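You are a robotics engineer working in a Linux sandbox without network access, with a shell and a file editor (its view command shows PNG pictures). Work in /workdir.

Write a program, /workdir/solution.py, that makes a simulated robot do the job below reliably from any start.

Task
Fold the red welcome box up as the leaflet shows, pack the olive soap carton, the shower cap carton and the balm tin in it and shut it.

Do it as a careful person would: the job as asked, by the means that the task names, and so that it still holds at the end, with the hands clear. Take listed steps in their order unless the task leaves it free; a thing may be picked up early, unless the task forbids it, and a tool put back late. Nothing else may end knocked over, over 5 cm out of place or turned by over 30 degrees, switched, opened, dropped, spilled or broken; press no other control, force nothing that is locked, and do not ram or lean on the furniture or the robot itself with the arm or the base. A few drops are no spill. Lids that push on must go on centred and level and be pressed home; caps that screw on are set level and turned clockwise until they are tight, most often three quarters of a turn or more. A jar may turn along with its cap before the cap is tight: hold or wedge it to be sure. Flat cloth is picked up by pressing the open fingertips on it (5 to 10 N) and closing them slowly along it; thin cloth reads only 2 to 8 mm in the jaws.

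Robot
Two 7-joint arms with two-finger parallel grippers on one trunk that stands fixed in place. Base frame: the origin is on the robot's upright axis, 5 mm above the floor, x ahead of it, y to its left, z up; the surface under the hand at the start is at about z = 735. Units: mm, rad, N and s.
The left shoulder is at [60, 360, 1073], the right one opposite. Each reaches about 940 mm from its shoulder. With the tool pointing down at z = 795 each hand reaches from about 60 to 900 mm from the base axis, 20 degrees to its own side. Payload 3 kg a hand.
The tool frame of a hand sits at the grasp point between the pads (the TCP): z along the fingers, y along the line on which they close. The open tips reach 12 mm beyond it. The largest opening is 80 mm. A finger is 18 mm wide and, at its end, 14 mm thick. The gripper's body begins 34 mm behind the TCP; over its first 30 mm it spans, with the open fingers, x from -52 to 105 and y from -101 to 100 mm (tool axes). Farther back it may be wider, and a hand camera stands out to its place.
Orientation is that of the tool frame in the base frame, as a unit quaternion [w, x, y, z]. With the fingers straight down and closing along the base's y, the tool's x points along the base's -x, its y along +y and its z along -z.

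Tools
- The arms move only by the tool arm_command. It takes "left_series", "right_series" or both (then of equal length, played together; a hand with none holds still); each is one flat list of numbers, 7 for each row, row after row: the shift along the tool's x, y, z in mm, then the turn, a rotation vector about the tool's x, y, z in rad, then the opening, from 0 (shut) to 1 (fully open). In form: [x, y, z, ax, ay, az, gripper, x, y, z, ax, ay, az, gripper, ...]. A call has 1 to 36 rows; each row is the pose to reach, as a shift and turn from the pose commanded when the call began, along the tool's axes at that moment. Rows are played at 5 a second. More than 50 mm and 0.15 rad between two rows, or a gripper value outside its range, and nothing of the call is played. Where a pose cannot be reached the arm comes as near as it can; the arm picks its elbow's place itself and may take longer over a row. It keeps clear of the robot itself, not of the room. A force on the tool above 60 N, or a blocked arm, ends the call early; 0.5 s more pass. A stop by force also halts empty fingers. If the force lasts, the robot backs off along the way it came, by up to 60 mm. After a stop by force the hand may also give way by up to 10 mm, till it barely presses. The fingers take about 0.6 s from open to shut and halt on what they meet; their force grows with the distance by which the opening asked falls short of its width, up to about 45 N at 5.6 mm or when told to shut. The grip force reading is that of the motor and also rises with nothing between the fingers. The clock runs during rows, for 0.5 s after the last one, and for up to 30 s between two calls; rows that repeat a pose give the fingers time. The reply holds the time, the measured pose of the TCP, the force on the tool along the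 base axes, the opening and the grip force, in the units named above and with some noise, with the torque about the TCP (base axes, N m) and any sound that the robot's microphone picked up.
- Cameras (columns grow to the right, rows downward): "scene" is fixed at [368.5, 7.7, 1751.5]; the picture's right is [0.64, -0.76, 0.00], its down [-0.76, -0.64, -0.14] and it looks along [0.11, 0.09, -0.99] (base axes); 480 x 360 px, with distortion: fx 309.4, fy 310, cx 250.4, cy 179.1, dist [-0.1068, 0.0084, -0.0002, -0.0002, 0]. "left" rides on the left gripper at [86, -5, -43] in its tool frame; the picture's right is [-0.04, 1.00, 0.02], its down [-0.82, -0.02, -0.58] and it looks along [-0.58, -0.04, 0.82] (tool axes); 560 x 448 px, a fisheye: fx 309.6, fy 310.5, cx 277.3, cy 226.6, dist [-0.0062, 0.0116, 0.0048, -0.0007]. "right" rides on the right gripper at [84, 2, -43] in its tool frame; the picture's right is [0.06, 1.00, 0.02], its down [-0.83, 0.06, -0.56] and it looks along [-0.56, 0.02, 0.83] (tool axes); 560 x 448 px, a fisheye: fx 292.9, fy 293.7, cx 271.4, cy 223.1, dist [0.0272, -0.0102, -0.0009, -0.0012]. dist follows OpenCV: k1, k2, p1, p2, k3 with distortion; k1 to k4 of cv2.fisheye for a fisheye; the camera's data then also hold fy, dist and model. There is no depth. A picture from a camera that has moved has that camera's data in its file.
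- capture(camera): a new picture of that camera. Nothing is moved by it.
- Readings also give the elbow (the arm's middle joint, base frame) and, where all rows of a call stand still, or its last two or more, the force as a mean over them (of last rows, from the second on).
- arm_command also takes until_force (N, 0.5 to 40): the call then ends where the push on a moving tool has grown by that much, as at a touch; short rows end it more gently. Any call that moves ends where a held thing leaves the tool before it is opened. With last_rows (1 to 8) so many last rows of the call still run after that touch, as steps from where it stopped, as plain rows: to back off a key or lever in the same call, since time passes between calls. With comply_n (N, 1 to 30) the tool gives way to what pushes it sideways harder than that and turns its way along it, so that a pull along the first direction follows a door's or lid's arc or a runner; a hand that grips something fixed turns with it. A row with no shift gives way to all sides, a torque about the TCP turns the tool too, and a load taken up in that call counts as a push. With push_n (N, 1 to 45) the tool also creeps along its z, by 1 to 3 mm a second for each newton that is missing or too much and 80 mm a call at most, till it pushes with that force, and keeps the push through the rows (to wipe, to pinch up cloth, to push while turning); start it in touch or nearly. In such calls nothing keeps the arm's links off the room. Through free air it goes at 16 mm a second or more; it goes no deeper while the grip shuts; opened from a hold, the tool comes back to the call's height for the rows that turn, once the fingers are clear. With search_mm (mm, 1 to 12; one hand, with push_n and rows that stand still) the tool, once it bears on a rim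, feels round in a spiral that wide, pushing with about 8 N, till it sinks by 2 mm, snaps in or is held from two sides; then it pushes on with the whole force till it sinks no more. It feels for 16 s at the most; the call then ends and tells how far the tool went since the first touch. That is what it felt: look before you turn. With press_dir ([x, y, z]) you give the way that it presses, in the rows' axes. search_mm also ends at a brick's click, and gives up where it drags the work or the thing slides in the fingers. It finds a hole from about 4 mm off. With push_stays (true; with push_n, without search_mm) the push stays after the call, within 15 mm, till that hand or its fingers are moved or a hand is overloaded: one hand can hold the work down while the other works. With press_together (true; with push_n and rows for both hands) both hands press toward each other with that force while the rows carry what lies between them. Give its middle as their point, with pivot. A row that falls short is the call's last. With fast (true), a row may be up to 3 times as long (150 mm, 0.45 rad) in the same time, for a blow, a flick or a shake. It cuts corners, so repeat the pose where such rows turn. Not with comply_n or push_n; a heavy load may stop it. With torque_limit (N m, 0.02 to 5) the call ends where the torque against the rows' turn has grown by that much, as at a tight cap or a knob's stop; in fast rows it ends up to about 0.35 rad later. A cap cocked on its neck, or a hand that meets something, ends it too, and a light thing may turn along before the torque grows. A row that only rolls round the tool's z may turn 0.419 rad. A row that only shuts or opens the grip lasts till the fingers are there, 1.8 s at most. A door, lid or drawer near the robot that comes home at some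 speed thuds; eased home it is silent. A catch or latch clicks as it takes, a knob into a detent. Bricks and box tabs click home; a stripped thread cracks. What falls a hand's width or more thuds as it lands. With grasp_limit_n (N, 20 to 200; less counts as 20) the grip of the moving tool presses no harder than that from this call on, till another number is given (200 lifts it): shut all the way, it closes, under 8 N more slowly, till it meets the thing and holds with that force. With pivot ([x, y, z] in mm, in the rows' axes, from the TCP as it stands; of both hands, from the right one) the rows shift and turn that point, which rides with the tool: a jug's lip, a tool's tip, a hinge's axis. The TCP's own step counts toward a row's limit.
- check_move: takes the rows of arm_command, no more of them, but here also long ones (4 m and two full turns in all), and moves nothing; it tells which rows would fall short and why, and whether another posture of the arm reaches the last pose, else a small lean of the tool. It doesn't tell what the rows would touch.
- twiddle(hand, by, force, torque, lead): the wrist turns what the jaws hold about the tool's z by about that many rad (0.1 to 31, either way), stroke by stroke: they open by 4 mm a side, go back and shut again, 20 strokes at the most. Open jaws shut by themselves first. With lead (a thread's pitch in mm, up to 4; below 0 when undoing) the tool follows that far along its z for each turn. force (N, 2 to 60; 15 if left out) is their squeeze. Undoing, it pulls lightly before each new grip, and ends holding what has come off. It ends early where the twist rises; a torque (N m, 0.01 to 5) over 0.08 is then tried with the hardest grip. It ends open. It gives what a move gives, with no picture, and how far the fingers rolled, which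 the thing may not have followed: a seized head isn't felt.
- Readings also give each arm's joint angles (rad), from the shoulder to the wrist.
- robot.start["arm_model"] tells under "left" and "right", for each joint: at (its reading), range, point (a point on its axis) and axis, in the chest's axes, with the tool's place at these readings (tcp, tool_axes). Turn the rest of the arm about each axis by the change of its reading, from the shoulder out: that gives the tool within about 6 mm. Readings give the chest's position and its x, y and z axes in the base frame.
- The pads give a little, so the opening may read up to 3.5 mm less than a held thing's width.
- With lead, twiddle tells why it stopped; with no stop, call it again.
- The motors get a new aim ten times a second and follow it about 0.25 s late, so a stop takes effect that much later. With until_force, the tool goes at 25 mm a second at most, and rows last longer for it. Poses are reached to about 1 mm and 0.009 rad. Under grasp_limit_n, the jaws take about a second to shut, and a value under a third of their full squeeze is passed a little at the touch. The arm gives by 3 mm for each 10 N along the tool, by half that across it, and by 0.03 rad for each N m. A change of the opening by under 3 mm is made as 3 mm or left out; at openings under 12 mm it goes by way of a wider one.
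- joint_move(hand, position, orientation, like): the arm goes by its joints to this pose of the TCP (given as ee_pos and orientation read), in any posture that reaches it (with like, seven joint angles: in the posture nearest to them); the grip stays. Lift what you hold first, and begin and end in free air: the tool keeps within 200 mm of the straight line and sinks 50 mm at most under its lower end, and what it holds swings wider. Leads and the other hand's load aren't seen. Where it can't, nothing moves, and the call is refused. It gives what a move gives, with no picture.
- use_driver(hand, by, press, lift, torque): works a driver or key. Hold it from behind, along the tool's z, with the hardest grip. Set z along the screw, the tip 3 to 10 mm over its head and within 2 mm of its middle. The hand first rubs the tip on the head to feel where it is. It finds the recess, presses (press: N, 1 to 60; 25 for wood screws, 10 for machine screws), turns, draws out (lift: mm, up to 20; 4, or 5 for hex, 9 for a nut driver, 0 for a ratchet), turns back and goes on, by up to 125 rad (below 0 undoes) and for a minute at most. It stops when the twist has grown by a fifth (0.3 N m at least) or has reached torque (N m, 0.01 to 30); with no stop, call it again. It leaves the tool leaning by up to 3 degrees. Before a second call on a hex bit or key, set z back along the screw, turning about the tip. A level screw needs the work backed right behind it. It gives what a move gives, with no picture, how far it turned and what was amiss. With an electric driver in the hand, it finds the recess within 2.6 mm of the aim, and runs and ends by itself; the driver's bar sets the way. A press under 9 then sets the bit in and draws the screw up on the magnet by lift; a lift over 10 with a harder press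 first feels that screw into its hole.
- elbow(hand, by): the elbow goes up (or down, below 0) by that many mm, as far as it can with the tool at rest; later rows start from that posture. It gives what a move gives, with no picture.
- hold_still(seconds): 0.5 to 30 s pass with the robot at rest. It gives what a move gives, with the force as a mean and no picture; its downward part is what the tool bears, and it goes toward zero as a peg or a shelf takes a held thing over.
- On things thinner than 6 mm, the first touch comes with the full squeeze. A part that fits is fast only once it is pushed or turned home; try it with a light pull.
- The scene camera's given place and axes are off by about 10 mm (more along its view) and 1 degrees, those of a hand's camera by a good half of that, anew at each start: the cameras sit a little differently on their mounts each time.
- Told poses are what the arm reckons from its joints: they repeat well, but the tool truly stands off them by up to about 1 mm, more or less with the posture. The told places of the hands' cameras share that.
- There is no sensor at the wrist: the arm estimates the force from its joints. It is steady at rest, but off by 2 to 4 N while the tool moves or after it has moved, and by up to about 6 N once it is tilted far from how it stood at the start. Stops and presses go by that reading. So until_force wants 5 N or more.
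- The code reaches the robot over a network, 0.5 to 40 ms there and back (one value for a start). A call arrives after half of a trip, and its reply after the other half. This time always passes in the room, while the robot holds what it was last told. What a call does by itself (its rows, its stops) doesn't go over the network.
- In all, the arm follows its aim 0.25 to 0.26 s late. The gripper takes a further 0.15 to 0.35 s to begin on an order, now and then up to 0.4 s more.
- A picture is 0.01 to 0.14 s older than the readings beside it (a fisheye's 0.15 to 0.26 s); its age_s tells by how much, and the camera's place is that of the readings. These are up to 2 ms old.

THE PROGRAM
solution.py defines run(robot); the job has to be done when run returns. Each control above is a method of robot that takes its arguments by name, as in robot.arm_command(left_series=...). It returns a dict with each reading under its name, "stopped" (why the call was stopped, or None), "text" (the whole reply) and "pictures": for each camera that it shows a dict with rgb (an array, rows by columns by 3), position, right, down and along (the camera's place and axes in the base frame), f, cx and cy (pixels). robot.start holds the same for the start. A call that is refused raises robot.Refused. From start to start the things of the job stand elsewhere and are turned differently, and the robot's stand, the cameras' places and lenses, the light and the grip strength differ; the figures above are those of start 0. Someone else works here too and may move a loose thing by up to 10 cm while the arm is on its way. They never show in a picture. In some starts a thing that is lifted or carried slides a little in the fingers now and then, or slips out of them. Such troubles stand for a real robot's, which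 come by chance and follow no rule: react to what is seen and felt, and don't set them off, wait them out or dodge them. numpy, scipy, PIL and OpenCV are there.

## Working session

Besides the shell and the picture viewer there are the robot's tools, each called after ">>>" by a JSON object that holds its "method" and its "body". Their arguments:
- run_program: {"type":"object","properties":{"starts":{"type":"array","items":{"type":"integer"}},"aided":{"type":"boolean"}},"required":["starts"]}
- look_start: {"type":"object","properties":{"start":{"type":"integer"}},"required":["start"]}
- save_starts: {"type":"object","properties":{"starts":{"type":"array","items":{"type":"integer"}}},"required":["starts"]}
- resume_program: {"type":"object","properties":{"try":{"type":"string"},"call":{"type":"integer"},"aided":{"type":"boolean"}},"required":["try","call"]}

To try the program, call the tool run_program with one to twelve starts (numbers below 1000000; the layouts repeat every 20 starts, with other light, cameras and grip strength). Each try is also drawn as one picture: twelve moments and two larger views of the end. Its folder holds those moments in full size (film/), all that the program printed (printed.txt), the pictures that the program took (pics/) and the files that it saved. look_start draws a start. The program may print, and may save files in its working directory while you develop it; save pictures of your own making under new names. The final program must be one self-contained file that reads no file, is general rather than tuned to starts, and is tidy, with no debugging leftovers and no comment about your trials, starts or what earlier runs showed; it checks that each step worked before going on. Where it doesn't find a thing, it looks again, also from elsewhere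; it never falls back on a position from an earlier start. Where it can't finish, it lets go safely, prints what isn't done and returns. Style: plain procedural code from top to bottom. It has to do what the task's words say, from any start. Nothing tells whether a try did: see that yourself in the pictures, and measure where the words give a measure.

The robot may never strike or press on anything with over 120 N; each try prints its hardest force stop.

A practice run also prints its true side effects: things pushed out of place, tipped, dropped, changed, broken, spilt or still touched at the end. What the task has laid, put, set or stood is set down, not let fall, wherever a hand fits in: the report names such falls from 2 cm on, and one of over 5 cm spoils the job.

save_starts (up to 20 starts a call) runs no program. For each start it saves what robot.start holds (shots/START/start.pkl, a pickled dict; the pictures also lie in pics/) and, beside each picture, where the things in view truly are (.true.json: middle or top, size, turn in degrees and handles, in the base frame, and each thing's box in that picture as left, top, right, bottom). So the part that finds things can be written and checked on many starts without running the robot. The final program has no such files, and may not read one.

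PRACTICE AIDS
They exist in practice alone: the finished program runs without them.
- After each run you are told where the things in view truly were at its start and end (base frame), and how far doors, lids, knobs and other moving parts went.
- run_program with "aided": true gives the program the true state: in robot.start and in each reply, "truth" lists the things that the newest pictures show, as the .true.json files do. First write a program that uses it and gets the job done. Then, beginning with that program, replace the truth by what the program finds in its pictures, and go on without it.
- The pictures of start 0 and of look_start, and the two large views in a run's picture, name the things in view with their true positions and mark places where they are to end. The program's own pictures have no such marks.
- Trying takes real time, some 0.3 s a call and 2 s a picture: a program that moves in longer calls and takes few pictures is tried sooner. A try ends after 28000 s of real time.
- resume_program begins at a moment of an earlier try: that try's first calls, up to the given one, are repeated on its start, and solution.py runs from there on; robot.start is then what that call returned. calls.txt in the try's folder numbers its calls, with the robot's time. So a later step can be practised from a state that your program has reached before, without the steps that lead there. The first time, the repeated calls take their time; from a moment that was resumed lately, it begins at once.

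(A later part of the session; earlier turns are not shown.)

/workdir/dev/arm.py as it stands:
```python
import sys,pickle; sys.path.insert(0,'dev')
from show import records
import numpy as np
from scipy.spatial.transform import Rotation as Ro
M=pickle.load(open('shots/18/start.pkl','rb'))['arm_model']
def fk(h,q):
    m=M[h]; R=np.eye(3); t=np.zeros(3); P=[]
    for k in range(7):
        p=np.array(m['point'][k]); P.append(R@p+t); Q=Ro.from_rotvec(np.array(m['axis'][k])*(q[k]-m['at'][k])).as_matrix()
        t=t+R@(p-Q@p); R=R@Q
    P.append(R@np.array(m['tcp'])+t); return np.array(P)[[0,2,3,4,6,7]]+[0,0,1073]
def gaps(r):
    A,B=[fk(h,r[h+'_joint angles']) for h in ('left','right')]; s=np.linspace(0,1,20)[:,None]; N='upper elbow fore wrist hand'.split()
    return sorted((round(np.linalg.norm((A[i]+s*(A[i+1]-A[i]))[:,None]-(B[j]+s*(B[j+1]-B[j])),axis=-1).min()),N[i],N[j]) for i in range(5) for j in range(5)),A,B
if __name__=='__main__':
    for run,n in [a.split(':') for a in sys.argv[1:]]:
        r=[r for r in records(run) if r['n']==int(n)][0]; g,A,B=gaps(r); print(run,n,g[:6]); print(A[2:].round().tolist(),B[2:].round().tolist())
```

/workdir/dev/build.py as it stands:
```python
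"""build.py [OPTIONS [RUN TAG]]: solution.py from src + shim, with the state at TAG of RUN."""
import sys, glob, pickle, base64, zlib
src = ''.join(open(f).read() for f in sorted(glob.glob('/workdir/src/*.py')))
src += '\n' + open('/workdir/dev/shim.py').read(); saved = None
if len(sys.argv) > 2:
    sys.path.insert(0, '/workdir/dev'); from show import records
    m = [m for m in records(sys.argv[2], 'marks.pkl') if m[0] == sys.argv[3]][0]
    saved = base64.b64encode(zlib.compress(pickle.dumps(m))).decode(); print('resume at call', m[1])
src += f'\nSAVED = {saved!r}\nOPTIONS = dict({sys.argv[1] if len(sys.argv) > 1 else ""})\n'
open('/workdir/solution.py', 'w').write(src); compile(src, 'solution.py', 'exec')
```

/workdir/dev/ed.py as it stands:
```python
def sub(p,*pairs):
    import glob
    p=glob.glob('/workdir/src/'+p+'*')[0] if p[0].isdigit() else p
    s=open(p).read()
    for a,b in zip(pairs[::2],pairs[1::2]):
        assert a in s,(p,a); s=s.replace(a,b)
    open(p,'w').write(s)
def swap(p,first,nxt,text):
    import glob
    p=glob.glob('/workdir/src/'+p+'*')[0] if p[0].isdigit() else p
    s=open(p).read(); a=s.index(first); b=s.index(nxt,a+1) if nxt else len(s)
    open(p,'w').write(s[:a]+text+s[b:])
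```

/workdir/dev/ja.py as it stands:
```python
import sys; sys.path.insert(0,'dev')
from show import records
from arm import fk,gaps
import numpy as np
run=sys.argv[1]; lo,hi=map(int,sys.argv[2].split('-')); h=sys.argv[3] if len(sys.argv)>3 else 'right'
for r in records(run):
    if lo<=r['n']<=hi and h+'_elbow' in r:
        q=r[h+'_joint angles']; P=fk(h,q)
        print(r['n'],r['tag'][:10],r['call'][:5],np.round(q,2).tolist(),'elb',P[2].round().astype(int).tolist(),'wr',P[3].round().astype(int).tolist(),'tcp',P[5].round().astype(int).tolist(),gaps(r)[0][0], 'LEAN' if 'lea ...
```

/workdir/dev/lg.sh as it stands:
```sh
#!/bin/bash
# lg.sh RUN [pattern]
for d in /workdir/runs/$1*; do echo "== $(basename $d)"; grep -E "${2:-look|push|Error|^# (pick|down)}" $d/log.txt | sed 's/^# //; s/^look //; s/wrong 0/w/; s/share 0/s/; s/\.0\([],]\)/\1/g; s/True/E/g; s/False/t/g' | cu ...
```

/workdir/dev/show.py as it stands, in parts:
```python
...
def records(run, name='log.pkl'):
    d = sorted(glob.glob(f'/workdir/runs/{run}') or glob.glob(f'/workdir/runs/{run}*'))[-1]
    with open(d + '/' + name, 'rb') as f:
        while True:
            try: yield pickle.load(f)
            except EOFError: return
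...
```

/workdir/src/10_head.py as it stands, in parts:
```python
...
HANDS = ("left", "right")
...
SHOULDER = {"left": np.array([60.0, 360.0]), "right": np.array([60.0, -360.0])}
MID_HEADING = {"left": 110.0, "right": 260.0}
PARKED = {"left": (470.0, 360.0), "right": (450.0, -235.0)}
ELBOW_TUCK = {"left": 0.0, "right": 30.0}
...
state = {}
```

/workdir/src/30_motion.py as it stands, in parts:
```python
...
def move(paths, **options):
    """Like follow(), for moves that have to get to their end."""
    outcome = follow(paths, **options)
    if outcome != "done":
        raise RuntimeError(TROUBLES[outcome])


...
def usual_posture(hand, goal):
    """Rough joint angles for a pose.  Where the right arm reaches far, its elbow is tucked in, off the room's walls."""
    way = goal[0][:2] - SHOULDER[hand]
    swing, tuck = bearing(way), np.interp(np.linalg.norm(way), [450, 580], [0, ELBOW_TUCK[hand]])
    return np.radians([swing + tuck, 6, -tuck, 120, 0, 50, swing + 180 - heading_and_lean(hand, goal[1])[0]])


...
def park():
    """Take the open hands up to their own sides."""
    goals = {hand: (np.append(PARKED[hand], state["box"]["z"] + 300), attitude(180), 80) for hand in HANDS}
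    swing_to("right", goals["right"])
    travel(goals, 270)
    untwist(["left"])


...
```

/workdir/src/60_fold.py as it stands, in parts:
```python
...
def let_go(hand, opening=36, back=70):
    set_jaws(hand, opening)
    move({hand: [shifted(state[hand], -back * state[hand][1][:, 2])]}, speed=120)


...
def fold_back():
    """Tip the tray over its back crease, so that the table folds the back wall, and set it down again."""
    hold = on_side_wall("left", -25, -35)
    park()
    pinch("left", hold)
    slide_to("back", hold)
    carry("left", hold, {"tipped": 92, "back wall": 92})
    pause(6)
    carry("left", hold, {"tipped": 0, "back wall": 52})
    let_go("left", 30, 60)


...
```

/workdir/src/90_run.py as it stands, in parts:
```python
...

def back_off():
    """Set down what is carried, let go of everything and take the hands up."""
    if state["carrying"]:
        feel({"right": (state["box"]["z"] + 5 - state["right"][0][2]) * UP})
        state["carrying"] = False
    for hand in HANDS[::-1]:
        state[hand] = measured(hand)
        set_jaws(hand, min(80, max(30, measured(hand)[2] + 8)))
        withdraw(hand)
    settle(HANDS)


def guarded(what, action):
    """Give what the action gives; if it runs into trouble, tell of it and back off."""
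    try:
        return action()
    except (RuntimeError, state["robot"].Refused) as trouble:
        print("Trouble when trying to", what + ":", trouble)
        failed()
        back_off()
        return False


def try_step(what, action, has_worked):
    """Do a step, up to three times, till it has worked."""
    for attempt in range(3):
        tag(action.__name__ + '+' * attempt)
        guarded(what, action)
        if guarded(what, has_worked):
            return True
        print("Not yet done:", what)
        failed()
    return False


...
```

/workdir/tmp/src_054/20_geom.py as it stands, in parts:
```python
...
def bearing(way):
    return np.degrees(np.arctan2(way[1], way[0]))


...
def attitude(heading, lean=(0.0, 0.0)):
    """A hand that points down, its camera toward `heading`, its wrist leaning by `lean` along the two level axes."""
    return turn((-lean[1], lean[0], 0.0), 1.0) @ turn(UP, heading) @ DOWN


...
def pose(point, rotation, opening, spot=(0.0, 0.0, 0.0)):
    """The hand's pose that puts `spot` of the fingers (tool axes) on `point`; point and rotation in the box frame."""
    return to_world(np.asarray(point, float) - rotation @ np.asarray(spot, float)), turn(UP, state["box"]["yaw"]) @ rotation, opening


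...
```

>>> {"method": "run_program", "body": {"starts": [98,82,91,112,93,123]}}

```text
start 98: the program ran to its end; ended at 909 s after 423 calls; force stops 0; side effects: none; picture: runs/072_start98/film.png
truly, at the start (base frame, mm): red welcome box middle [567.0, 247.0, 741.0], turned 164.0 degrees; olive soap carton middle [529.0, -200.0, 753.0], turned 131.0 degrees; red welcome box inside top [567.0, 245.0, 742.0], turned 164.0 degrees; shower cap carton middle [634.0, -197.0, 752.0], turned -31.0 degrees; balm tin middle [459.0, -164.0, 751.0], turned 43.0 degrees; red welcome box right side middle [460.0, 278.0, 741.0], turned to -0.0 degrees (shut 90.0, open 0.0); red welcome box right front ear middle [485.0, 367.0, 741.0], turned to -0.0 degrees (shut 90.0, open 0.0); red welcome box right back ear middle [434.0, 190.0, 741.0], turned to 0.0 degrees (shut 90.0, open 0.0); red welcome box front wall middle [593.0, 336.0, 741.0], turned to -0.0 degrees (shut 90.0, open 0.0); red welcome box wall top middle [601.0, 363.0, 741.0], turned to -0.0 degrees (shut 90.0, open 0.0); red welcome box back wall middle [542.0, 158.0, 741.0], turned to -0.0 degrees (shut 90.0, open 0.0); red welcome box inner wall middle [609.0, 391.0, 741.0], turned to -0.0 degrees (shut 90.0, open 0.0); toiletries tray middle [549.0, -189.0, 745.0], turned 72.0 degrees; red welcome box right lid wing middle [420.0, 100.0, 741.0], turned to 0.0 degrees (shut 90.0, open 0.0); red welcome box left side middle [675.0, 216.0, 741.0], turned to -0.0 degrees (shut 90.0, open 0.0); red welcome box lid middle [518.0, 75.0, 741.0], turned to -0.0 degrees (shut 90.0, open 0.0)
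truly, at the end (base frame, mm): red welcome box middle [544.0, 49.0, 741.0], turned 1.0 degrees; red welcome box right back ear middle [601.0, 113.0, 766.0], turned to 89.5 degrees (shut 90.0, open 0.0); red welcome box left lid wing middle [462.0, 51.0, 773.0], turned to 89.6 degrees (shut 90.0, open 0.0); red welcome box right lid wing middle [626.0, 54.0, 773.0], turned to 89.6 degrees (shut 90.0, open 0.0); red welcome box left side middle [458.0, 47.0, 766.0], turned to 89.3 degrees (shut 90.0, open 0.0); red welcome box wall top middle [546.0, -15.0, 792.0], turned to 89.2 degrees (shut 90.0, open 0.0); red welcome box right side middle [631.0, 50.0, 766.0], turned to 90.3 degrees (shut 90.0, open 0.0); red welcome box back wall middle [543.0, 116.0, 766.0], turned to 87.5 degrees (shut 90.0, open 0.0); red welcome box lid middle [544.0, 56.0, 792.0], turned to 92.4 degrees (shut 90.0, open 0.0); red welcome box lid flap middle [545.0, -7.0, 771.0], turned to 86.9 degrees (shut 90.0, open 0.0); red welcome box front wall middle [546.0, -18.0, 766.0], turned to 89.5 degrees (shut 90.0, open 0.0); red welcome box inner wall middle [546.0, -11.0, 767.0], turned to 90.4 degrees (shut 90.0, open 0.0); toiletries tray middle [549.0, -189.0, 745.0], turned 72.0 degrees; box leaflet middle [930.0, 33.0, 872.0], turned -88.0 degrees
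truly, parts that move: red welcome box right side turns from 90 (shut) to 0 (open) degrees: -0 at the start, -0 to 140.3 on the way, 90.3 at the end; red welcome box right front ear turns from 90 (shut) to 0 (open) degrees: -0 at the start, -11.8 to 153.1 on the way, 89.6 at the end; red welcome box right back ear turns from 90 (shut) to 0 (open) degrees: 0 at the start, -11.8 to 148.4 on the way, 89.5 at the end; red welcome box front wall turns from 90 (shut) to 0 (open) degrees: -0 at the start, -0 to 91.4 on the way, 89.5 at the end; red welcome box wall top turns from 90 (shut) to 0 (open) degrees: -0 at the start, -0 to 97.9 on the way, 89.2 at the end; red welcome box back wall turns from 90 (shut) to 0 (open) degrees: -0 at the start, -0.7 to 90.5 on the way, 87.5 at the end; red welcome box inner wall turns from 90 (shut) to 0 (open) degrees: -0 at the start, -0 to 108.8 on the way, 90.4 at the end; red welcome box right lid wing turns from 90 (shut) to 0 (open) degrees: 0 at the start, 0 to 153.2 on the way, 89.6 at the end

start 82: the program ran to its end; ended at 870 s after 405 calls; force stops 0; side effects: none; picture: runs/072_start82/film.png
truly, at the start (base frame, mm): red welcome box middle [559.0, 136.0, 750.0], turned -15.0 degrees; olive soap carton middle [500.0, -95.0, 763.0], turned -144.0 degrees; red welcome box inside top [559.0, 138.0, 752.0], turned -15.0 degrees; shower cap carton middle [443.0, -150.0, 762.0], turned -64.0 degrees; balm tin middle [441.0, -223.0, 762.0], turned -102.0 degrees; toiletries tray middle [460.0, -159.0, 755.0], turned 158.0 degrees; red welcome box left back ear middle [474.0, 254.0, 750.0], turned to 0.0 degrees (shut 90.0, open 0.0); red welcome box back wall middle [582.0, 225.0, 750.0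], turned to -0.0 degrees (shut 90.0, open 0.0); fire extinguisher middle [611.0, -519.0, 914.0], turned 169.0 degrees; red welcome box left lid wing middle [507.0, 338.0, 750.0], turned to 0.0 degrees (shut 90.0, open 0.0); red welcome box inner wall middle [520.0, -8.0, 750.0], turned to -0.0 degrees (shut 90.0, open 0.0); red welcome box lid middle [604.0, 310.0, 750.0], turned to -0.0 degrees (shut 90.0, open 0.0); red welcome box left side middle [450.0, 165.0, 750.0], turned to -0.0 degrees (shut 90.0, open 0.0); red welcome box wall top middle [528.0, 19.0, 750.0], turned to -0.0 degrees (shut 90.0, open 0.0); red welcome box right front ear middle [643.0, 18.0, 750.0], turned to -0.0 degrees (shut 90.0, open 0.0); red welcome box lid flap middle [625.0, 389.0, 750.0], turned to 0.0 degrees (shut 90.0, open 0.0)
truly, at the end (base frame, mm): red welcome box wall top middle [516.0, -18.0, 801.0], turned to 90.0 degrees (shut 90.0, open 0.0); red welcome box back wall middle [538.0, 111.0, 776.0], turned to 87.5 degrees (shut 90.0, open 0.0); red welcome box left lid wing middle [446.0, 62.0, 782.0], turned to 89.4 degrees (shut 90.0, open 0.0); red welcome box left side middle [441.0, 59.0, 776.0], turned to 89.3 degrees (shut 90.0, open 0.0); red welcome box right lid wing middle [608.0, 35.0, 782.0], turned to 89.5 degrees (shut 90.0, open 0.0); red welcome box lid flap middle [518.0, -10.0, 780.0], turned to 87.1 degrees (shut 90.0, open 0.0); red welcome box front wall middle [516.0, -21.0, 776.0], turned to 89.4 degrees (shut 90.0, open 0.0); red welcome box lid middle [528.0, 52.0, 801.0], turned to 92.4 degrees (shut 90.0, open 0.0); red welcome box inner wall middle [517.0, -14.0, 776.0], turned to 89.3 degrees (shut 90.0, open 0.0); red welcome box right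 side middle [612.0, 31.0, 776.0], turned to 90.3 degrees (shut 90.0, open 0.0); toiletries tray middle [460.0, -159.0, 755.0], turned 158.0 degrees; box leaflet middle [848.0, -9.0, 881.0], turned -113.0 degrees; yellow t-shirt middle [802.0, 454.0, 776.0], its own corners (two of the hem, then the upper outer ends) [[744.0, 483.0, 750.0], [755.0, 393.0, 750.0], [780.0, 360.0, 750.0], [775.0, 543.0, 750.0]], the middle of its top edge [896.0, 414.0, 750.0], 20% lying open
truly, parts that move: red welcome box left back ear turns from 90 (shut) to 0 (open) degrees: 0 at the start, -12.6 to 153.2 on the way, 89.4 at the end; red welcome box back wall turns from 90 (shut) to 0 (open) degrees: -0 at the start, -0.3 to 90.6 on the way, 87.5 at the end; red welcome box left lid wing turns from 90 (shut) to 0 (open) degrees: 0 at the start, 0 to 153.1 on the way, 89.4 at the end; red welcome box inner wall turns from 90 (shut) to 0 (open) degrees: -0 at the start, -0 to 109.2 on the way, 89.3 at the end; red welcome box lid turns from 90 (shut) to 0 (open) degrees: -0 at the start, -0.3 to 92.4 on the way, 92.4 at the end; red welcome box left side turns from 90 (shut) to 0 (open) degrees: -0 at the start, -0.1 to 140.6 on the way, 89.3 at the end; red welcome box wall top turns from 90 (shut) to 0 (open) degrees: -0 at the start, -0 to 97.4 on the way, 90 at the end; red welcome box right front ear turns from 90 (shut) to 0 (open) degrees: -0 at the start, -13.7 to 153.1 on the way, 89.6 at the end

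start 91: the program ran to its end; ended at 832 s after 386 calls; force stops 0; side effects: none; picture: runs/072_start91/film.png
truly, at the start (base frame, mm): red welcome box middle [620.0, 204.0, 745.0], turned 162.0 degrees; olive soap carton middle [520.0, -197.0, 758.0], turned -96.0 degrees; red welcome box inside top [619.0, 203.0, 746.0], turned 162.0 degrees; shower cap carton middle [592.0, -187.0, 757.0], turned 140.0 degrees; balm tin middle [658.0, -162.0, 756.0], turned 133.0 degrees; toiletries tray middle [580.0, -182.0, 750.0], turned -76.0 degrees; fire extinguisher middle [773.0, -442.0, 913.0], turned 176.0 degrees; red welcome box front wall middle [648.0, 292.0, 745.0], turned to -0.0 degrees (shut 90.0, open 0.0); red welcome box wall top middle [657.0, 320.0, 745.0], turned to -0.0 degrees (shut 90.0, open 0.0); red welcome box left side middle [727.0, 170.0, 745.0], turned to -0.0 degrees (shut 90.0, open 0.0); red welcome box left front ear middle [755.0, 258.0, 745.0], turned to -0.0 degrees (shut 90.0, open 0.0); red welcome box inner wall middle [665.0, 347.0, 745.0], turned to -0.0 degrees (shut 90.0, open 0.0); red welcome box back wall middle [592.0, 116.0, 745.0], turned to -0.0 degrees (shut 90.0, open 0.0); red welcome box right side middle [513.0, 238.0, 745.0], turned to -0.0 degrees (shut 90.0, open 0.0); red welcome box right front ear middle [541.0, 326.0, 745.0], turned to -0.0 degrees (shut 90.0, open 0.0); red welcome box lid flap middle [540.0, -45.0, 745.0], turned to 0.0 degrees (shut 90.0, open 0.0)
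truly, at the end (base frame, mm): red welcome box middle [546.0, 47.0, 745.0], turned 0.0 degrees; red welcome box right back ear middle [604.0, 111.0, 770.0], turned to 89.5 degrees (shut 90.0, open 0.0); red welcome box left lid wing middle [464.0, 51.0, 777.0], turned to 89.9 degrees (shut 90.0, open 0.0); red welcome box wall top middle [547.0, -16.0, 796.0], turned to 88.9 degrees (shut 90.0, open 0.0); red welcome box left side middle [460.0, 47.0, 770.0], turned to 89.3 degrees (shut 90.0, open 0.0); red welcome box right lid wing middle [628.0, 52.0, 777.0], turned to 90.2 degrees (shut 90.0, open 0.0); red welcome box right side middle [633.0, 48.0, 770.0], turned to 90.1 degrees (shut 90.0, open 0.0); red welcome box back wall middle [546.0, 115.0, 770.0], turned to 87.5 degrees (shut 90.0, open 0.0); red welcome box lid middle [546.0, 54.0, 796.0], turned to 92.4 degrees (shut 90.0, open 0.0); red welcome box lid flap middle [547.0, -8.0, 775.0], turned to 87.1 degrees (shut 90.0, open 0.0); red welcome box front wall middle [547.0, -20.0, 770.0], turned to 89.4 degrees (shut 90.0, open 0.0); red welcome box inner wall middle [547.0, -12.0, 771.0], turned to 90.4 degrees (shut 90.0, open 0.0); box leaflet middle [886.0, 68.0, 876.0], turned -98.0 degrees; toiletries tray middle [580.0, -182.0, 750.0], turned -76.0 degrees
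truly, parts that move: red welcome box front wall turns from 90 (shut) to 0 (open) degrees: -0 at the start, -0 to 91.4 on the way, 89.4 at the end; red welcome box wall top turns from 90 (shut) to 0 (open) degrees: -0 at the start, -0 to 97.4 on the way, 88.9 at the end; red welcome box left side turns from 90 (shut) to 0 (open) degrees: -0 at the start, -0.1 to 140.3 on the way, 89.3 at the end; red welcome box left front ear turns from 90 (shut) to 0 (open) degrees: -0 at the start, -11.9 to 152.1 on the way, 89.6 at the end; red welcome box inner wall turns from 90 (shut) to 0 (open) degrees: -0 at the start, -0 to 109.1 on the way, 90.4 at the end; red welcome box back wall turns from 90 (shut) to 0 (open) degrees: -0 at the start, -1.8 to 90.5 on the way, 87.5 at the end; red welcome box right side turns from 90 (shut) to 0 (open) degrees: -0 at the start, -0.1 to 140.1 on the way, 90.1 at the end; red welcome box right front ear turns from 90 (shut) to 0 (open) degrees: -0 at the start, -11.5 to 151.4 on the way, 89.6 at the end

start 112: the program ran to its end; ended at 812 s after 372 calls; force stops 0; side effects: none; picture: runs/072_start112/film.png
truly, at the start (base frame, mm): red welcome box middle [492.0, 163.0, 746.0], turned 23.0 degrees; olive soap carton middle [653.0, -167.0, 759.0], turned -97.0 degrees; red welcome box inside top [491.0, 165.0, 748.0], turned 23.0 degrees; shower cap carton middle [581.0, -144.0, 758.0], turned -100.0 degrees; balm tin middle [502.0, -152.0, 758.0], turned -158.0 degrees; red welcome box back wall middle [456.0, 248.0, 746.0], turned to -0.0 degrees (shut 90.0, open 0.0); toiletries tray middle [579.0, -162.0, 751.0], turned 97.0 degrees; red welcome box right back ear middle [560.0, 291.0,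 746.0], turned to 0.0 degrees (shut 90.0, open 0.0); red welcome box lid middle [422.0, 328.0, 746.0], turned to -0.0 degrees (shut 90.0, open 0.0); red welcome box right lid wing middle [514.0, 370.0, 746.0], turned to 0.0 degrees (shut 90.0, open 0.0); red welcome box right side middle [595.0, 207.0, 746.0], turned to -0.0 degrees (shut 90.0, open 0.0); red welcome box left back ear middle [353.0, 204.0, 746.0], turned to 0.0 degrees (shut 90.0, open 0.0); red welcome box left lid wing middle [328.0, 292.0, 746.0], turned to 0.0 degrees (shut 90.0, open 0.0); red welcome box lid flap middle [390.0, 404.0, 746.0], turned to 0.0 degrees (shut 90.0, open 0.0); red welcome box left side middle [389.0, 120.0, 746.0], turned to -0.0 degrees (shut 90.0, open 0.0); red welcome box front wall middle [528.0, 78.0, 746.0], turned to -0.0 degrees (shut 90.0, open 0.0)
truly, at the end (base frame, mm): red welcome box middle [545.0, 48.0, 746.0], turned 2.0 degrees; red welcome box right back ear middle [600.0, 114.0, 772.0], turned to 89.5 degrees (shut 90.0, open 0.0); red welcome box left lid wing middle [462.0, 49.0, 778.0], turned to 88.8 degrees (shut 90.0, open 0.0); red welcome box right lid wing middle [627.0, 56.0, 778.0], turned to 89.3 degrees (shut 90.0, open 0.0); red welcome box left side middle [458.0, 45.0, 772.0], turned to 89.3 degrees (shut 90.0, open 0.0); red welcome box wall top middle [547.0, -15.0, 797.0], turned to 89.0 degrees (shut 90.0, open 0.0); red welcome box right side middle [631.0, 52.0, 772.0], turned to 90.3 degrees (shut 90.0, open 0.0); red welcome box back wall middle [542.0, 116.0, 772.0], turned to 87.5 degrees (shut 90.0, open 0.0); red welcome box lid middle [545.0, 55.0, 797.0], turned to 92.4 degrees (shut 90.0, open 0.0); red welcome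 box lid flap middle [547.0, -7.0, 776.0], turned to 87.2 degrees (shut 90.0, open 0.0); red welcome box front wall middle [548.0, -18.0, 772.0], turned to 89.4 degrees (shut 90.0, open 0.0); red welcome box inner wall middle [547.0, -11.0, 772.0], turned to 90.2 degrees (shut 90.0, open 0.0); box leaflet middle [841.0, 159.0, 877.0], turned -78.0 degrees; toiletries tray middle [579.0, -164.0, 751.0], turned 97.0 degrees
truly, parts that move: red welcome box back wall turns from 90 (shut) to 0 (open) degrees: -0 at the start, -0.4 to 90.5 on the way, 87.5 at the end; red welcome box right back ear turns from 90 (shut) to 0 (open) degrees: 0 at the start, -11.9 to 153.1 on the way, 89.5 at the end; red welcome box lid turns from 90 (shut) to 0 (open) degrees: -0 at the start, -0.3 to 92.5 on the way, 92.4 at the end; red welcome box right lid wing turns from 90 (shut) to 0 (open) degrees: 0 at the start, 0 to 153.2 on the way, 89.3 at the end; red welcome box right side turns from 90 (shut) to 0 (open) degrees: -0 at the start, -0 to 140.3 on the way, 90.3 at the end; red welcome box left back ear turns from 90 (shut) to 0 (open) degrees: 0 at the start, -11.5 to 152.5 on the way, 89.5 at the end; red welcome box left lid wing turns from 90 (shut) to 0 (open) degrees: 0 at the start, 0 to 152.6 on the way, 88.8 at the end; red welcome box lid flap turns from 90 (shut) to 0 (open) degrees: 0 at the start, -0.6 to 115.1 on the way, 87.2 at the end

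start 93: the program ran to its end; ended at 856 s after 387 calls; force stops 0; side effects: none; picture: runs/072_start93/film.png
truly, at the start (base frame, mm): red welcome box middle [508.0, 214.0, 747.0], turned 174.0 degrees; olive soap carton middle [447.0, -182.0, 760.0], turned -23.0 degrees; red welcome box inside top [508.0, 212.0, 749.0], turned 174.0 degrees; shower cap carton middle [521.0, -225.0, 759.0], turned -133.0 degrees; balm tin middle [595.0, -259.0, 759.0], turned -77.0 degrees; toiletries tray middle [529.0, -206.0, 752.0], turned -113.0 degrees; red welcome box lid flap middle [479.0, -46.0, 747.0], turned to 0.0 degrees (shut 90.0, open 0.0); red welcome box left side middle [619.0, 201.0, 747.0], turned to -0.0 degrees (shut 90.0, open 0.0); box leaflet middle [844.0, 133.0, 878.0], turned -94.0 degrees; red welcome box left front ear middle [629.0, 293.0, 747.0], turned to -0.0 degrees (shut 90.0, open 0.0); red welcome box left back ear middle [609.0, 110.0, 747.0], turned to 0.0 degrees (shut 90.0, open 0.0); red welcome box front wall middle [518.0, 305.0, 747.0], turned to -0.0 degrees (shut 90.0, open 0.0); red welcome box lid middle [488.0, 36.0, 747.0], turned to -0.0 degrees (shut 90.0, open 0.0); red welcome box left lid wing middle [588.0, 22.0, 747.0], turned to 0.0 degrees (shut 90.0, open 0.0); red welcome box back wall middle [498.0, 122.0, 747.0], turned to -0.0 degrees (shut 90.0, open 0.0); red welcome box wall top middle [521.0, 334.0, 747.0], turned to -0.0 degrees (shut 90.0, open 0.0)
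truly, at the end (base frame, mm): red welcome box right back ear middle [596.0, 115.0, 773.0], turned to 89.5 degrees (shut 90.0, open 0.0); red welcome box left lid wing middle [458.0, 51.0, 779.0], turned to 90.1 degrees (shut 90.0, open 0.0); red welcome box left side middle [453.0, 47.0, 773.0], turned to 89.3 degrees (shut 90.0, open 0.0); red welcome box right lid wing middle [622.0, 56.0, 779.0], turned to 89.8 degrees (shut 90.0, open 0.0); red welcome box wall top middle [542.0, -14.0, 798.0], turned to 88.7 degrees (shut 90.0, open 0.0); red welcome box right side middle [626.0, 52.0, 773.0], turned to 90.2 degrees (shut 90.0, open 0.0); red welcome box back wall middle [538.0, 117.0, 773.0], turned to 87.5 degrees (shut 90.0, open 0.0); red welcome box lid middle [540.0, 57.0, 798.0], turned to 92.4 degrees (shut 90.0, open 0.0); red welcome box lid flap middle [542.0, -6.0, 777.0], turned to 87.2 degrees (shut 90.0, open 0.0); red welcome box front wall middle [542.0, -17.0, 773.0], turned to 89.4 degrees (shut 90.0, open 0.0); red welcome box inner wall middle [542.0, -10.0, 773.0], turned to 90.5 degrees (shut 90.0, open 0.0); box leaflet middle [844.0, 133.0, 878.0], turned -94.0 degrees; toiletries tray middle [528.0, -201.0, 752.0], turned -111.0 degrees; yellow t-shirt middle [778.0, 525.0, 774.0], its own corners (two of the hem, then the upper outer ends) [[717.0, 547.0, 747.0], [739.0, 458.0, 747.0], [768.0, 429.0, 747.0], [740.0, 610.0, 747.0]], the middle of its top edge [876.0, 498.0, 747.0], 20% lying open
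truly, parts that move: red welcome box lid flap turns from 90 (shut) to 0 (open) degrees: 0 at the start, -0.5 to 115.2 on the way, 87.2 at the end; red welcome box left side turns from 90 (shut) to 0 (open) degrees: -0 at the start, -0 to 141.4 on the way, 89.3 at the end; red welcome box left front ear turns from 90 (shut) to 0 (open) degrees: -0 at the start, -14.2 to 149.5 on the way, 89.6 at the end; red welcome box left back ear turns from 90 (shut) to 0 (open) degrees: 0 at the start, -14.2 to 152.1 on the way, 89.5 at the end; red welcome box front wall turns from 90 (shut) to 0 (open) degrees: -0 at the start, -0 to 91.4 on the way, 89.4 at the end; red welcome box lid turns from 90 (shut) to 0 (open) degrees: -0 at the start, -0.3 to 92.5 on the way, 92.4 at the end; red welcome box left lid wing turns from 90 (shut) to 0 (open) degrees: 0 at the start, 0 to 154.6 on the way, 90.1 at the end; red welcome box back wall turns from 90 (shut) to 0 (open) degrees: -0 at the start, -0.4 to 90.6 on the way, 87.5 at the end

start 123: the program ran to its end; ended at 508 s after 218 calls; force stops 0; side effects: none; picture: runs/072_start123/film.png
truly, at the start (base frame, mm): red welcome box middle [461.0, 357.0, 734.0], turned 8.0 degrees; olive soap carton middle [429.0, -38.0, 748.0], turned 5.0 degrees; red welcome box inside top [461.0, 359.0, 736.0], turned 8.0 degrees; shower cap carton middle [400.0, -103.0, 746.0], turned 88.0 degrees; balm tin middle [392.0, -196.0, 746.0], turned -33.0 degrees; red welcome box front wall middle [474.0, 266.0, 734.0], turned to -0.0 degrees (shut 90.0, open 0.0); red welcome box right side middle [572.0, 372.0, 734.0], turned to -0.0 degrees (shut 90.0, open 0.0); red welcome box right front ear middle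 [585.0, 281.0, 734.0], turned to -0.0 degrees (shut 90.0, open 0.0); red welcome box wall top middle [478.0, 237.0, 734.0], turned to -0.0 degrees (shut 90.0, open 0.0); red welcome box inner wall middle [481.0, 209.0, 734.0], turned to -0.0 degrees (shut 90.0, open 0.0); red welcome box back wall middle [449.0, 449.0, 734.0], turned to -0.0 degrees (shut 90.0, open 0.0); red welcome box right back ear middle [560.0, 463.0, 734.0], turned to 0.0 degrees (shut 90.0, open 0.0); toiletries tray middle [412.0, -105.0, 739.0], turned 163.0 degrees; red welcome box left side middle [350.0, 342.0, 734.0], turned to -0.0 degrees (shut 90.0, open 0.0); fire extinguisher middle [663.0, -349.0, 899.0], turned -178.0 degrees; red welcome box left front ear middle [363.0, 251.0, 734.0], turned to -0.0 degrees (shut 90.0, open 0.0)
truly, at the end (base frame, mm): red welcome box middle [431.0, 110.0, 734.0], turned -10.0 degrees; olive soap carton middle [429.0, -38.0, 748.0], turned 5.0 degrees; red welcome box inside top [432.0, 112.0, 736.0], turned -10.0 degrees; shower cap carton middle [400.0, -103.0, 746.0], turned 88.0 degrees; balm tin middle [392.0, -196.0, 746.0], turned -33.0 degrees; red welcome box wall top middle [421.0, 48.0, 785.0], turned to 89.0 degrees (shut 90.0, open 0.0); red welcome box right side middle [516.0, 96.0, 760.0], turned to 90.4 degrees (shut 90.0, open 0.0); red welcome box inner wall middle [421.0, 51.0, 760.0], turned to 90.2 degrees (shut 90.0, open 0.0); red welcome box front wall middle [420.0, 44.0, 760.0], turned to 89.4 degrees (shut 90.0, open 0.0); red welcome box right back ear middle [499.0, 164.0, 760.0], turned to 86.9 degrees (shut 90.0, open 0.0); red welcome box right lid wing middle [556.0, 245.0, 811.0], turned to 0.5 degrees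 (shut 90.0, open 0.0); red welcome box back wall middle [446.0, 195.0, 751.0], turned to 41.4 degrees (shut 90.0, open 0.0); red welcome box left side middle [346.0, 125.0, 760.0], turned to 89.2 degrees (shut 90.0, open 0.0); red welcome box left back ear middle [385.0, 184.0, 760.0], turned to 85.8 degrees (shut 90.0, open 0.0); red welcome box lid middle [456.0, 260.0, 809.0], turned to -0.3 degrees (shut 90.0, open 0.0); toiletries tray middle [412.0, -105.0, 739.0], turned 163.0 degrees
truly, parts that move: red welcome box front wall turns from 90 (shut) to 0 (open) degrees: -0 at the start, -0 to 91.5 on the way, 89.4 at the end; red welcome box right side turns from 90 (shut) to 0 (open) degrees: -0 at the start, -0 to 140.3 on the way, 90.4 at the end; red welcome box right front ear turns from 90 (shut) to 0 (open) degrees: -0 at the start, -11.9 to 152.2 on the way, 89.6 at the end; red welcome box wall top turns from 90 (shut) to 0 (open) degrees: -0 at the start, -0 to 97.4 on the way, 89 at the end; red welcome box inner wall turns from 90 (shut) to 0 (open) degrees: -0 at the start, -0 to 106.8 on the way, 90.2 at the end; red welcome box back wall turns from 90 (shut) to 0 (open) degrees: -0 at the start, -0.8 to 90.6 on the way, 41.4 at the end; red welcome box right back ear turns from 90 (shut) to 0 (open) degrees: 0 at the start, -11.9 to 151.8 on the way, 86.9 at the end; red welcome box left side turns from 90 (shut) to 0 (open) degrees: -0 at the start, -0 to 140.1 on the way, 89.2 at the end
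Trouble when trying to crease the back wall: a hand could not reach its place
Not yet done: crease the back wall
Trouble when trying to crease the back wall: a hand could not reach its place
Not yet done: crease the back wall
Trouble when trying to crease the back wall: a hand could not reach its place
Not yet done: crease the back wall
Left undone: crease the back wall, fold the lid's flap, fold the lid's wings, stand the box on its base, pack the toiletries, shut the lid
```

```bash
cd /workdir && python3 dev/show.py 072_start123 fold_back | cut -c1-270 | tail -18; dev/lg.sh 072_start123 'look|place' | tail -5;  python3 dev/ja.py 072_start123 168-180 left | cut -c1-200;  python3 dev/ja.py 072_start123 172-180 right | cut -c1-200
```

```text
200 t464 L(-4.2,255.7,299.1)F(2,-1,-3)w79.8 R(79.3,-333.7,300.2)F(0,0,0)
201 t469
202 t473 L(86.9,-46.1,78.6)F(0,-2,-1)w43.8
203 t475 L(87.0,-45.8,58.9)F(1,-1,-1)
204 t477 L(86.9,-24.4,29.0)F(1,0,0)
205 t478 L(87.0,-24.4,29.0)F(1,0,0)w2.7
206 t480 L(87.0,-24.4,29.0)F(1,0,0)
207 t485 L(87.3,97.1,95.3)F(4,2,5)
208 t492 l(87.3,97.2,95.3)F(3,2,6)
209 t497 L(87.0,-25.0,29.6)F(0,1,2)
210 t498 L(87.0,-24.9,29.5)F(0,1,1)w29.7
211 t499 L(86.8,-59.0,78.3)F(-1,-1,-1)
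212 t500 L(87.1,-59.4,108.1)F(0,0,1) R(79.3,-333.8,300.2)F(1,1,-1) | left hand SHORT: row 1 (row 1: the arm would meet the other arm; short by 4.0 mm and 0.0 rad)
213 t501 R(79.3,-333.7,300.1)F(1,1,-1)
214 t503 R(79.3,-333.7,300.1)F(1,1,-1)
215 t504 L(87.0,-59.4,107.7)F(0,-1,1)w37.8
216 t505 L(87.0,-59.4,107.7)F(0,0,0) | left hand SHORT: row 2 (row 2: the arm would meet the other arm; short by 13.0 mm and 0.0 rad)
217 t508 L(86.6,-59.3,200.0)F(2,-1,-1)
RuntimeError: a hand could not reach its place
place back (np.float64(95.44060700904001), np.float64(430.0), np.float64(108.0), -10)
    look({"back wall": (0, 70)}, 80)
  File "solution.py", line 789, in look
RuntimeError: a hand could not reach its place
168 fold_back arm_c [0.25, 0.48, 0.22, 2.32, -1.0, 0.85, -0.43] elb [265, 289, 1317] wr [441, 169, 987] tcp [486, 215, 772] (408, 'fore', 'hand') 
169 fold_back arm_c [0.43, 0.69, 0.31, 1.93, -0.83, 1.1, -0.44] elb [287, 228, 1267] wr [463, 15, 988] tcp [510, 62, 773] (257, 'fore', 'hand') 
170 fold_back arm_c [-1.15, 1.09, 1.13, 2.33, -0.03, 0.58, -1.87] elb [249, 600, 1189] wr [479, 370, 968] tcp [534, 199, 833] (490, 'hand', 'hand') 
171 fold_back hold_ [-1.15, 1.09, 1.13, 2.33, -0.02, 0.58, -1.87] elb [249, 600, 1189] wr [479, 371, 968] tcp [534, 200, 833] (491, 'hand', 'hand') 
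172 fold_back arm_c [0.45, 0.68, 0.29, 1.93, -0.82, 1.09, -0.44] elb [285, 225, 1268] wr [463, 15, 987] tcp [510, 62, 773] (257, 'fore', 'hand') 
173 fold_back arm_c [0.45, 0.69, 0.29, 1.93, -0.82, 1.09, -0.44] elb [285, 225, 1267] wr [462, 16, 986] tcp [509, 62, 771] (257, 'fore', 'hand') 
174 fold_back arm_c [0.48, 0.62, 0.34, 1.88, -0.75, 1.19, -0.48] elb [268, 222, 1284] wr [453, -19, 1035] tcp [504, 28, 821] (215, 'fore', 'hand') 
175 fold_back arm_c [0.47, 0.56, 0.35, 1.9, -0.72, 1.23, -0.51] elb [256, 229, 1299] wr [450, -19, 1065] tcp [503, 28, 852] (213, 'wrist', 'hand') 
176 fold_back arm_c [0.47, 0.56, 0.35, 1.9, -0.72, 1.23, -0.51] elb [256, 229, 1299] wr [450, -19, 1064] tcp [503, 28, 851] (213, 'wrist', 'hand') 
177 fold_back arm_c [0.47, 0.56, 0.35, 1.9, -0.72, 1.23, -0.51] elb [256, 229, 1299] wr [450, -19, 1064] tcp [503, 28, 851] (213, 'wrist', 'hand') 
178 fold_back arm_c [0.47, 0.56, 0.35, 1.9, -0.72, 1.23, -0.51] elb [256, 229, 1299] wr [450, -19, 1064] tcp [503, 28, 851] (213, 'wrist', 'hand') 
179 fold_back arm_c [0.47, 0.56, 0.35, 1.9, -0.72, 1.23, -0.51] elb [256, 229, 1299] wr [450, -19, 1064] tcp [503, 28, 851] (213, 'wrist', 'hand') 
180 fold_back arm_c [0.02, 0.22, 0.62, 2.19, -0.18, 0.79, -0.99] elb [192, 309, 1367] wr [442, 95, 1153] tcp [505, 35, 946] (274, 'hand', 'hand') 
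172 fold_back arm_c [0.31, -0.39, 0.0, 2.55, 0.0, 0.98, 0.31] elb [18, -373, 1397] wr [366, -261, 1253] tcp [450, -234, 1046] (257, 'fore', 'hand') 
173 fold_back arm_c [0.31, -0.39, 0.0, 2.55, 0.0, 0.98, 0.31] elb [18, -373, 1397] wr [366, -261, 1253] tcp [450, -234, 1046] (257, 'fore', 'hand') 
174 fold_back arm_c [0.31, -0.39, 0.0, 2.55, 0.0, 0.98, 0.31] elb [18, -373, 1397] wr [366, -261, 1253] tcp [450, -234, 1046] (215, 'fore', 'hand') 
175 fold_back arm_c [0.31, -0.39, 0.0, 2.55, 0.0, 0.98, 0.31] elb [18, -373, 1397] wr [366, -261, 1253] tcp [450, -234, 1046] (213, 'wrist', 'hand') 
176 fold_back arm_c [0.31, -0.39, 0.0, 2.55, 0.0, 0.98, 0.31] elb [18, -373, 1397] wr [366, -261, 1253] tcp [450, -234, 1046] (213, 'wrist', 'hand') 
177 fold_back arm_c [0.31, -0.39, 0.0, 2.55, 0.0, 0.98, 0.31] elb [18, -373, 1397] wr [366, -261, 1253] tcp [450, -234, 1046] (213, 'wrist', 'hand') 
178 fold_back arm_c [0.31, -0.39, 0.0, 2.55, 0.0, 0.98, 0.31] elb [18, -373, 1397] wr [366, -261, 1253] tcp [450, -234, 1046] (213, 'wrist', 'hand') 
179 fold_back arm_c [0.31, -0.39, 0.0, 2.55, 0.0, 0.98, 0.31] elb [18, -373, 1397] wr [366, -261, 1253] tcp [450, -234, 1046] (213, 'wrist', 'hand') 
180 fold_back arm_c [0.31, -0.39, 0.0, 2.55, 0.0, 0.98, 0.31] elb [18, -373, 1397] wr [366, -261, 1253] tcp [450, -234, 1046] (274, 'hand', 'hand') 
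```

```bash
cd /workdir && python3 - <<'E'
import sys,glob,os; sys.path.insert(0,'dev')
from show import records
from arm import gaps,fk
for d in sorted(glob.glob('runs/069*')+glob.glob('runs/07*')):
    R=[r for r in records(os.path.basename(d)) if r['tag']=='fold_back' and 'right_elbow' in r]
    r=min(R[3:],key=lambda r:gaps(r)[0][0]); g,A,B=gaps(r)
    print(os.path.basename(d),r['n'],g[0],A[3].round(),A[4].round(),B[5].round(),'SHORT' if 'other arm' in r['text'] else '')
E
python3 dev/elb.py 070 072
```

```text
069_start61 174 (248, 'wrist', 'hand') [ 472.   14. 1072.] [515.   5. 941.] [ 450. -235. 1019.] 
069_start63 179 (230, 'wrist', 'hand') [ 459.   -2. 1057.] [498. -12. 924.] [ 450. -235. 1016.] 
069_start64 175 (181, 'fore', 'hand') [ 490.  -59. 1082.] [539. -67. 953.] [ 451. -235. 1032.] 
069_start66 195 (257, 'fore', 'hand') [ 537.  358. 1203.] [ 625.  351. 1096.] [397. 158. 996.] 
069_start67 189 (257, 'fore', 'hand') [ 538.  356. 1199.] [ 626.  349. 1093.] [396. 158. 992.] 
069_start69 187 (191, 'fore', 'hand') [ 503.  -51. 1077.] [548. -59. 946.] [ 450. -234. 1025.] 
069_start76 173 (254, 'fore', 'hand') [ 548.  351. 1199.] [ 636.  346. 1091.] [404. 158. 989.] 
069_start85 193 (257, 'fore', 'hand') [ 536.  357. 1195.] [ 624.  350. 1088.] [396. 158. 989.] 
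070_start105 203 (254, 'fore', 'hand') [ 537.  354. 1195.] [ 625.  349. 1087.] [396. 158. 987.] 
070_start68 190 (239, 'fore', 'hand') [ 592.  -42. 1032.] [654. -44. 908.] [ 450. -235. 1050.] 
070_start70 187 (215, 'fore', 'hand') [ 510.  -29. 1031.] [558. -37. 901.] [ 450. -235. 1041.] 
070_start83 195 (255, 'fore', 'hand') [ 459.   20. 1036.] [501.  10. 905.] [ 450. -235. 1046.] 
070_start84 176 (203, 'fore', 'hand') [ 494.  -37. 1051.] [541. -45. 921.] [ 449. -234. 1062.] 
070_start89 184 (213, 'fore', 'hand') [ 501.  -29. 1042.] [549. -37. 912.] [ 450. -235. 1055.] 
072_start112 172 (254, 'fore', 'hand') [ 537.  346. 1209.] [ 625.  341. 1103.] [ 397.  150. 1002.] 
072_start123 175 (213, 'wrist', 'hand') [ 450.  -19. 1065.] [493. -29. 934.] [ 450. -234. 1046.] SHORT
072_start82 197 (252, 'fore', 'hand') [ 537.  353. 1212.] [ 625.  350. 1106.] [ 397.  158. 1006.] 
072_start91 185 (253, 'fore', 'hand') [ 537.  354. 1206.] [ 625.  351. 1100.] [397. 158. 999.] 
072_start93 187 (252, 'fore', 'hand') [ 537.  353. 1210.] [ 625.  349. 1103.] [ 397.  158. 1003.] 
072_start98 186 (289, 'wrist', 'hand') [ 547.  391. 1204.] [ 625.  350. 1098.] [397. 158. 996.] 
070_start105 pack:34@309(elbow,j3=-0.1) shut:25@382(elbow,j3=0.1) (106, 'hand', 'hand', 'fold_front', 162)
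070_start68  (104, 'hand', 'hand', 'fold_front', 154)
070_start70  (105, 'hand', 'hand', 'fold_front', 149)
070_start83 pack:25@361(elbow,j3=0.0) (106, 'hand', 'hand', 'fold_front', 157)
070_start84 pack:44@339(elbow,j3=-0.1) (105, 'hand', 'hand', 'fold_front', 136)
070_start89  (107, 'hand', 'hand', 'fold_front', 148)
072_start112  (106, 'hand', 'hand', 'fold_front', 135)
072_start123  (107, 'hand', 'hand', 'fold_front', 138)
072_start82  (107, 'hand', 'hand', 'fold_front', 159)
072_start91  (104, 'hand', 'hand', 'fold_front', 145)
072_start93  (105, 'hand', 'hand', 'fold_front', 148)
072_start98  (107, 'hand', 'hand', 'fold_front', 149)
```

```bash
cd /workdir && python3 - <<'E'
import sys; sys.path.insert(0,'dev')
from ed import *
sub('30','''    """Rough joint angles for a pose.  Where the right arm reaches far, its elbow is tucked in, off the room's walls."""
    way = goal[0][:2] - SHOULDER[hand]
    swing, tuck = bearing(way), np.interp(np.linalg.norm(way), [450, 580], [0, ELBOW_TUCK[hand]])
''','''    """Rough joint angles for a pose.  Where the right arm reaches far or low, its elbow is tucked in, off the room's walls."""
    way = goal[0][:2] - SHOULDER[hand]
    stretch = np.linalg.norm(way) + 3 * max(0.0, state["box"]["z"] + 170 - goal[0][2])
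    swing, tuck = bearing(way), np.interp(stretch, [450, 580], [0, ELBOW_TUCK[hand]])
''',
'''    goals = {hand: (np.append(PARKED[hand], state["box"]["z"] + 300), attitude(180), 80) for hand in HANDS}
''','''    goals = {hand: (np.array([x, y, state["box"]["z"] + height]), attitude(heading), 80) for hand, (x, y, height, heading) in PARKED.items()}
''')
sub('10','PARKED = {"left": (470.0, 360.0), "right": (450.0, -235.0)}','PARKED = {"left": (470, 360, 270, 180), "right": (450, -235, 335, 205)}')
sub('60','''    let_go("left", 30, 60)
''','''    let_go("left", 30, 50)
    move({"left": [pose((86, -45, 150), attitude(90), 30)]})
''')
sub('90','''if it runs into trouble, tell of it and back off."""''','''if it runs into trouble, tell of it, back off and give None."""''','''        back_off()
        return False
''','''        back_off()
        return None
''','''        if guarded(what, has_worked):
''','''        worked = guarded(what, has_worked)
        if worked or (worked is None and guarded(what, has_worked)):
''')
E
python3 dev/ja.py 070_start83 352-364 | cut -c1-150; python3 dev/build.py "tolerate=8,until='pack'" 070_start83 'pack show'
```

```text
352 pack balm arm_c [0.3, -0.39, 0.0, 2.55, 0.0, 0.98, 0.31] elb [18, -373, 1397] wr [366, -262, 1252] tcp [451, -235, 1045] (594, 'hand', 'hand') 
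353 pack balm arm_c [0.3, -0.39, 0.0, 2.55, 0.0, 0.98, 0.31] elb [18, -373, 1397] wr [366, -262, 1252] tcp [451, -235, 1045] (594, 'wrist', 'hand') 
354 pack balm arm_c [0.3, -0.39, 0.0, 2.55, 0.0, 0.98, 0.31] elb [18, -373, 1397] wr [366, -262, 1252] tcp [451, -235, 1045] (594, 'wrist', 'hand') 
355 pack balm joint [0.49, -0.14, 0.04, 2.34, 0.09, 1.08, 0.47] elb [90, -341, 1398] wr [403, -162, 1242] tcp [452, -121, 1026] (480, 'hand', 'hand') 
356 pack balm hold_ [0.49, -0.14, 0.04, 2.34, 0.09, 1.08, 0.47] elb [90, -341, 1398] wr [403, -162, 1242] tcp [452, -121, 1026] (480, 'hand', 'hand') 
358 pack balm joint [0.43, -0.01, 0.03, 2.82, -0.0, 0.33, 0.65] elb [132, -325, 1390] wr [314, -236, 1053] tcp [392, -197, 846] (571, 'hand', 'hand') 
359 pack balm hold_ [0.43, -0.01, 0.03, 2.82, 0.0, 0.33, 0.65] elb [132, -325, 1390] wr [314, -236, 1053] tcp [392, -197, 846] (571, 'hand', 'hand') 
361 pack balm arm_c [0.43, 0.15, 0.03, 2.8, -0.02, 0.19, 0.71] elb [175, -305, 1374] wr [315, -235, 1013] tcp [394, -195, 806] (577, 'hand', 'hand') 
362 pack balm arm_c [0.44, 0.27, 0.01, 2.77, -0.04, 0.1, 0.72] elb [207, -290, 1356] wr [315, -236, 982] tcp [394, -195, 776] (585, 'hand', 'hand') 
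363 pack balm arm_c [0.45, 0.34, 0.0, 2.75, -0.04, 0.05, 0.72] elb [225, -280, 1343] wr [315, -236, 964] tcp [393, -194, 757] (591, 'hand', 'hand') 
364 pack balm arm_c [0.45, 0.34, 0.0, 2.76, -0.04, 0.05, 0.72] elb [224, -281, 1344] wr [315, -236, 965] tcp [393, -194, 758] (590, 'hand', 'hand') 
resume at call 294
```

>>> {"method": "resume_program", "body": {"try": "070_start83", "call": 294}}

```text
start 83: the program ran to its end; ended at 783 s after 83 calls; force stops 0; side effects: none; picture: runs/073_start83/film.png
truly, at the start (base frame, mm): red welcome box middle [461.0, 357.0, 734.0], turned 8.0 degrees; olive soap carton middle [429.0, -38.0, 748.0], turned 5.0 degrees; red welcome box inside top [461.0, 359.0, 736.0], turned 8.0 degrees; shower cap carton middle [400.0, -103.0, 746.0], turned 88.0 degrees; balm tin middle [392.0, -197.0, 746.0], turned -33.0 degrees; fire extinguisher middle [663.0, -349.0, 899.0], turned -178.0 degrees; toiletries tray middle [412.0, -105.0, 739.0], turned 163.0 degrees; red welcome box front wall middle [474.0, 266.0, 734.0], turned to -0.0 degrees (shut 90.0, open 0.0); box leaflet middle [743.0, 155.0, 866.0], turned -97.0 degrees; red welcome box wall top middle [478.0, 237.0, 734.0], turned to -0.0 degrees (shut 90.0, open 0.0); red welcome box right side middle [572.0, 372.0, 734.0], turned to -0.0 degrees (shut 90.0, open 0.0); red welcome box right front ear middle [585.0, 281.0, 734.0], turned to -0.0 degrees (shut 90.0, open 0.0); red welcome box inner wall middle [481.0, 209.0, 734.0], turned to -0.0 degrees (shut 90.0, open 0.0); red welcome box back wall middle [449.0, 449.0, 734.0], turned to -0.0 degrees (shut 90.0, open 0.0); red welcome box left side middle [350.0, 342.0, 734.0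], turned to -0.0 degrees (shut 90.0, open 0.0); red welcome box left front ear middle [363.0, 250.0, 734.0], turned to -0.0 degrees (shut 90.0, open 0.0)
truly, at the end (base frame, mm): red welcome box middle [445.0, 352.0, 734.0], turned 63.0 degrees; olive soap carton middle [475.0, 109.0, 744.0], turned -100.0 degrees; red welcome box inside top [444.0, 352.0, 736.0], turned 63.0 degrees; shower cap carton middle [427.0, 118.0, 742.0], turned 80.0 degrees; balm tin middle [522.0, 101.0, 743.0], turned -40.0 degrees; red welcome box right front ear middle [552.0, 409.0, 771.0], turned to 77.5 degrees (shut 90.0, open 0.0); red welcome box inner wall middle [579.0, 285.0, 735.0], turned to 1.1 degrees (shut 90.0, open 0.0); red welcome box wall top middle [554.0, 297.0, 734.0], turned to 1.0 degrees (shut 90.0, open 0.0); red welcome box front wall middle [528.0, 310.0, 734.0], turned to 0.0 degrees (shut 90.0, open 0.0); red welcome box left front ear middle [467.0, 234.0, 771.0], turned to 73.5 degrees (shut 90.0, open 0.0); box leaflet middle [743.0, 155.0, 866.0], turned -97.0 degrees; red welcome box left side middle [397.0, 254.0, 747.0], turned to 28.7 degrees (shut 90.0, open 0.0); red welcome box left back ear middle [344.0, 296.0, 772.0], turned to 85.9 degrees (shut 90.0, open 0.0); red welcome box right side middle [495.0, 450.0, 744.0], turned to 22.8 degrees (shut 90.0, open 0.0); toiletries tray middle [412.0, -105.0, 739.0], turned 163.0 degrees; red welcome box back wall middle [363.0, 393.0, 734.0], turned to 0.0 degrees (shut 90.0, open 0.0)
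truly, parts that move: red welcome box front wall turns from 90 (shut) to 0 (open) degrees: -0 at the start, -1.8 to 0.6 on the way, 0 at the end; red welcome box wall top turns from 90 (shut) to 0 (open) degrees: -0 at the start, -0 to 1.2 on the way, 1 at the end; red welcome box right side turns from 90 (shut) to 0 (open) degrees: -0 at the start, -0 to 141.6 on the way, 22.8 at the end; red welcome box right front ear turns from 90 (shut) to 0 (open) degrees: -0 at the start, -14.5 to 154.1 on the way, 77.5 at the end; red welcome box inner wall turns from 90 (shut) to 0 (open) degrees: -0 at the start, -0 to 1.3 on the way, 1.1 at the end; red welcome box back wall turns from 90 (shut) to 0 (open) degrees: -0 at the start, -0.4 to 1.1 on the way, 0 at the end; red welcome box left side turns from 90 (shut) to 0 (open) degrees: -0 at the start, -0 to 140.6 on the way, 28.7 at the end; red welcome box left front ear turns from 90 (shut) to 0 (open) degrees: -0 at the start, -12.4 to 152.6 on the way, 73.5 at the end
```

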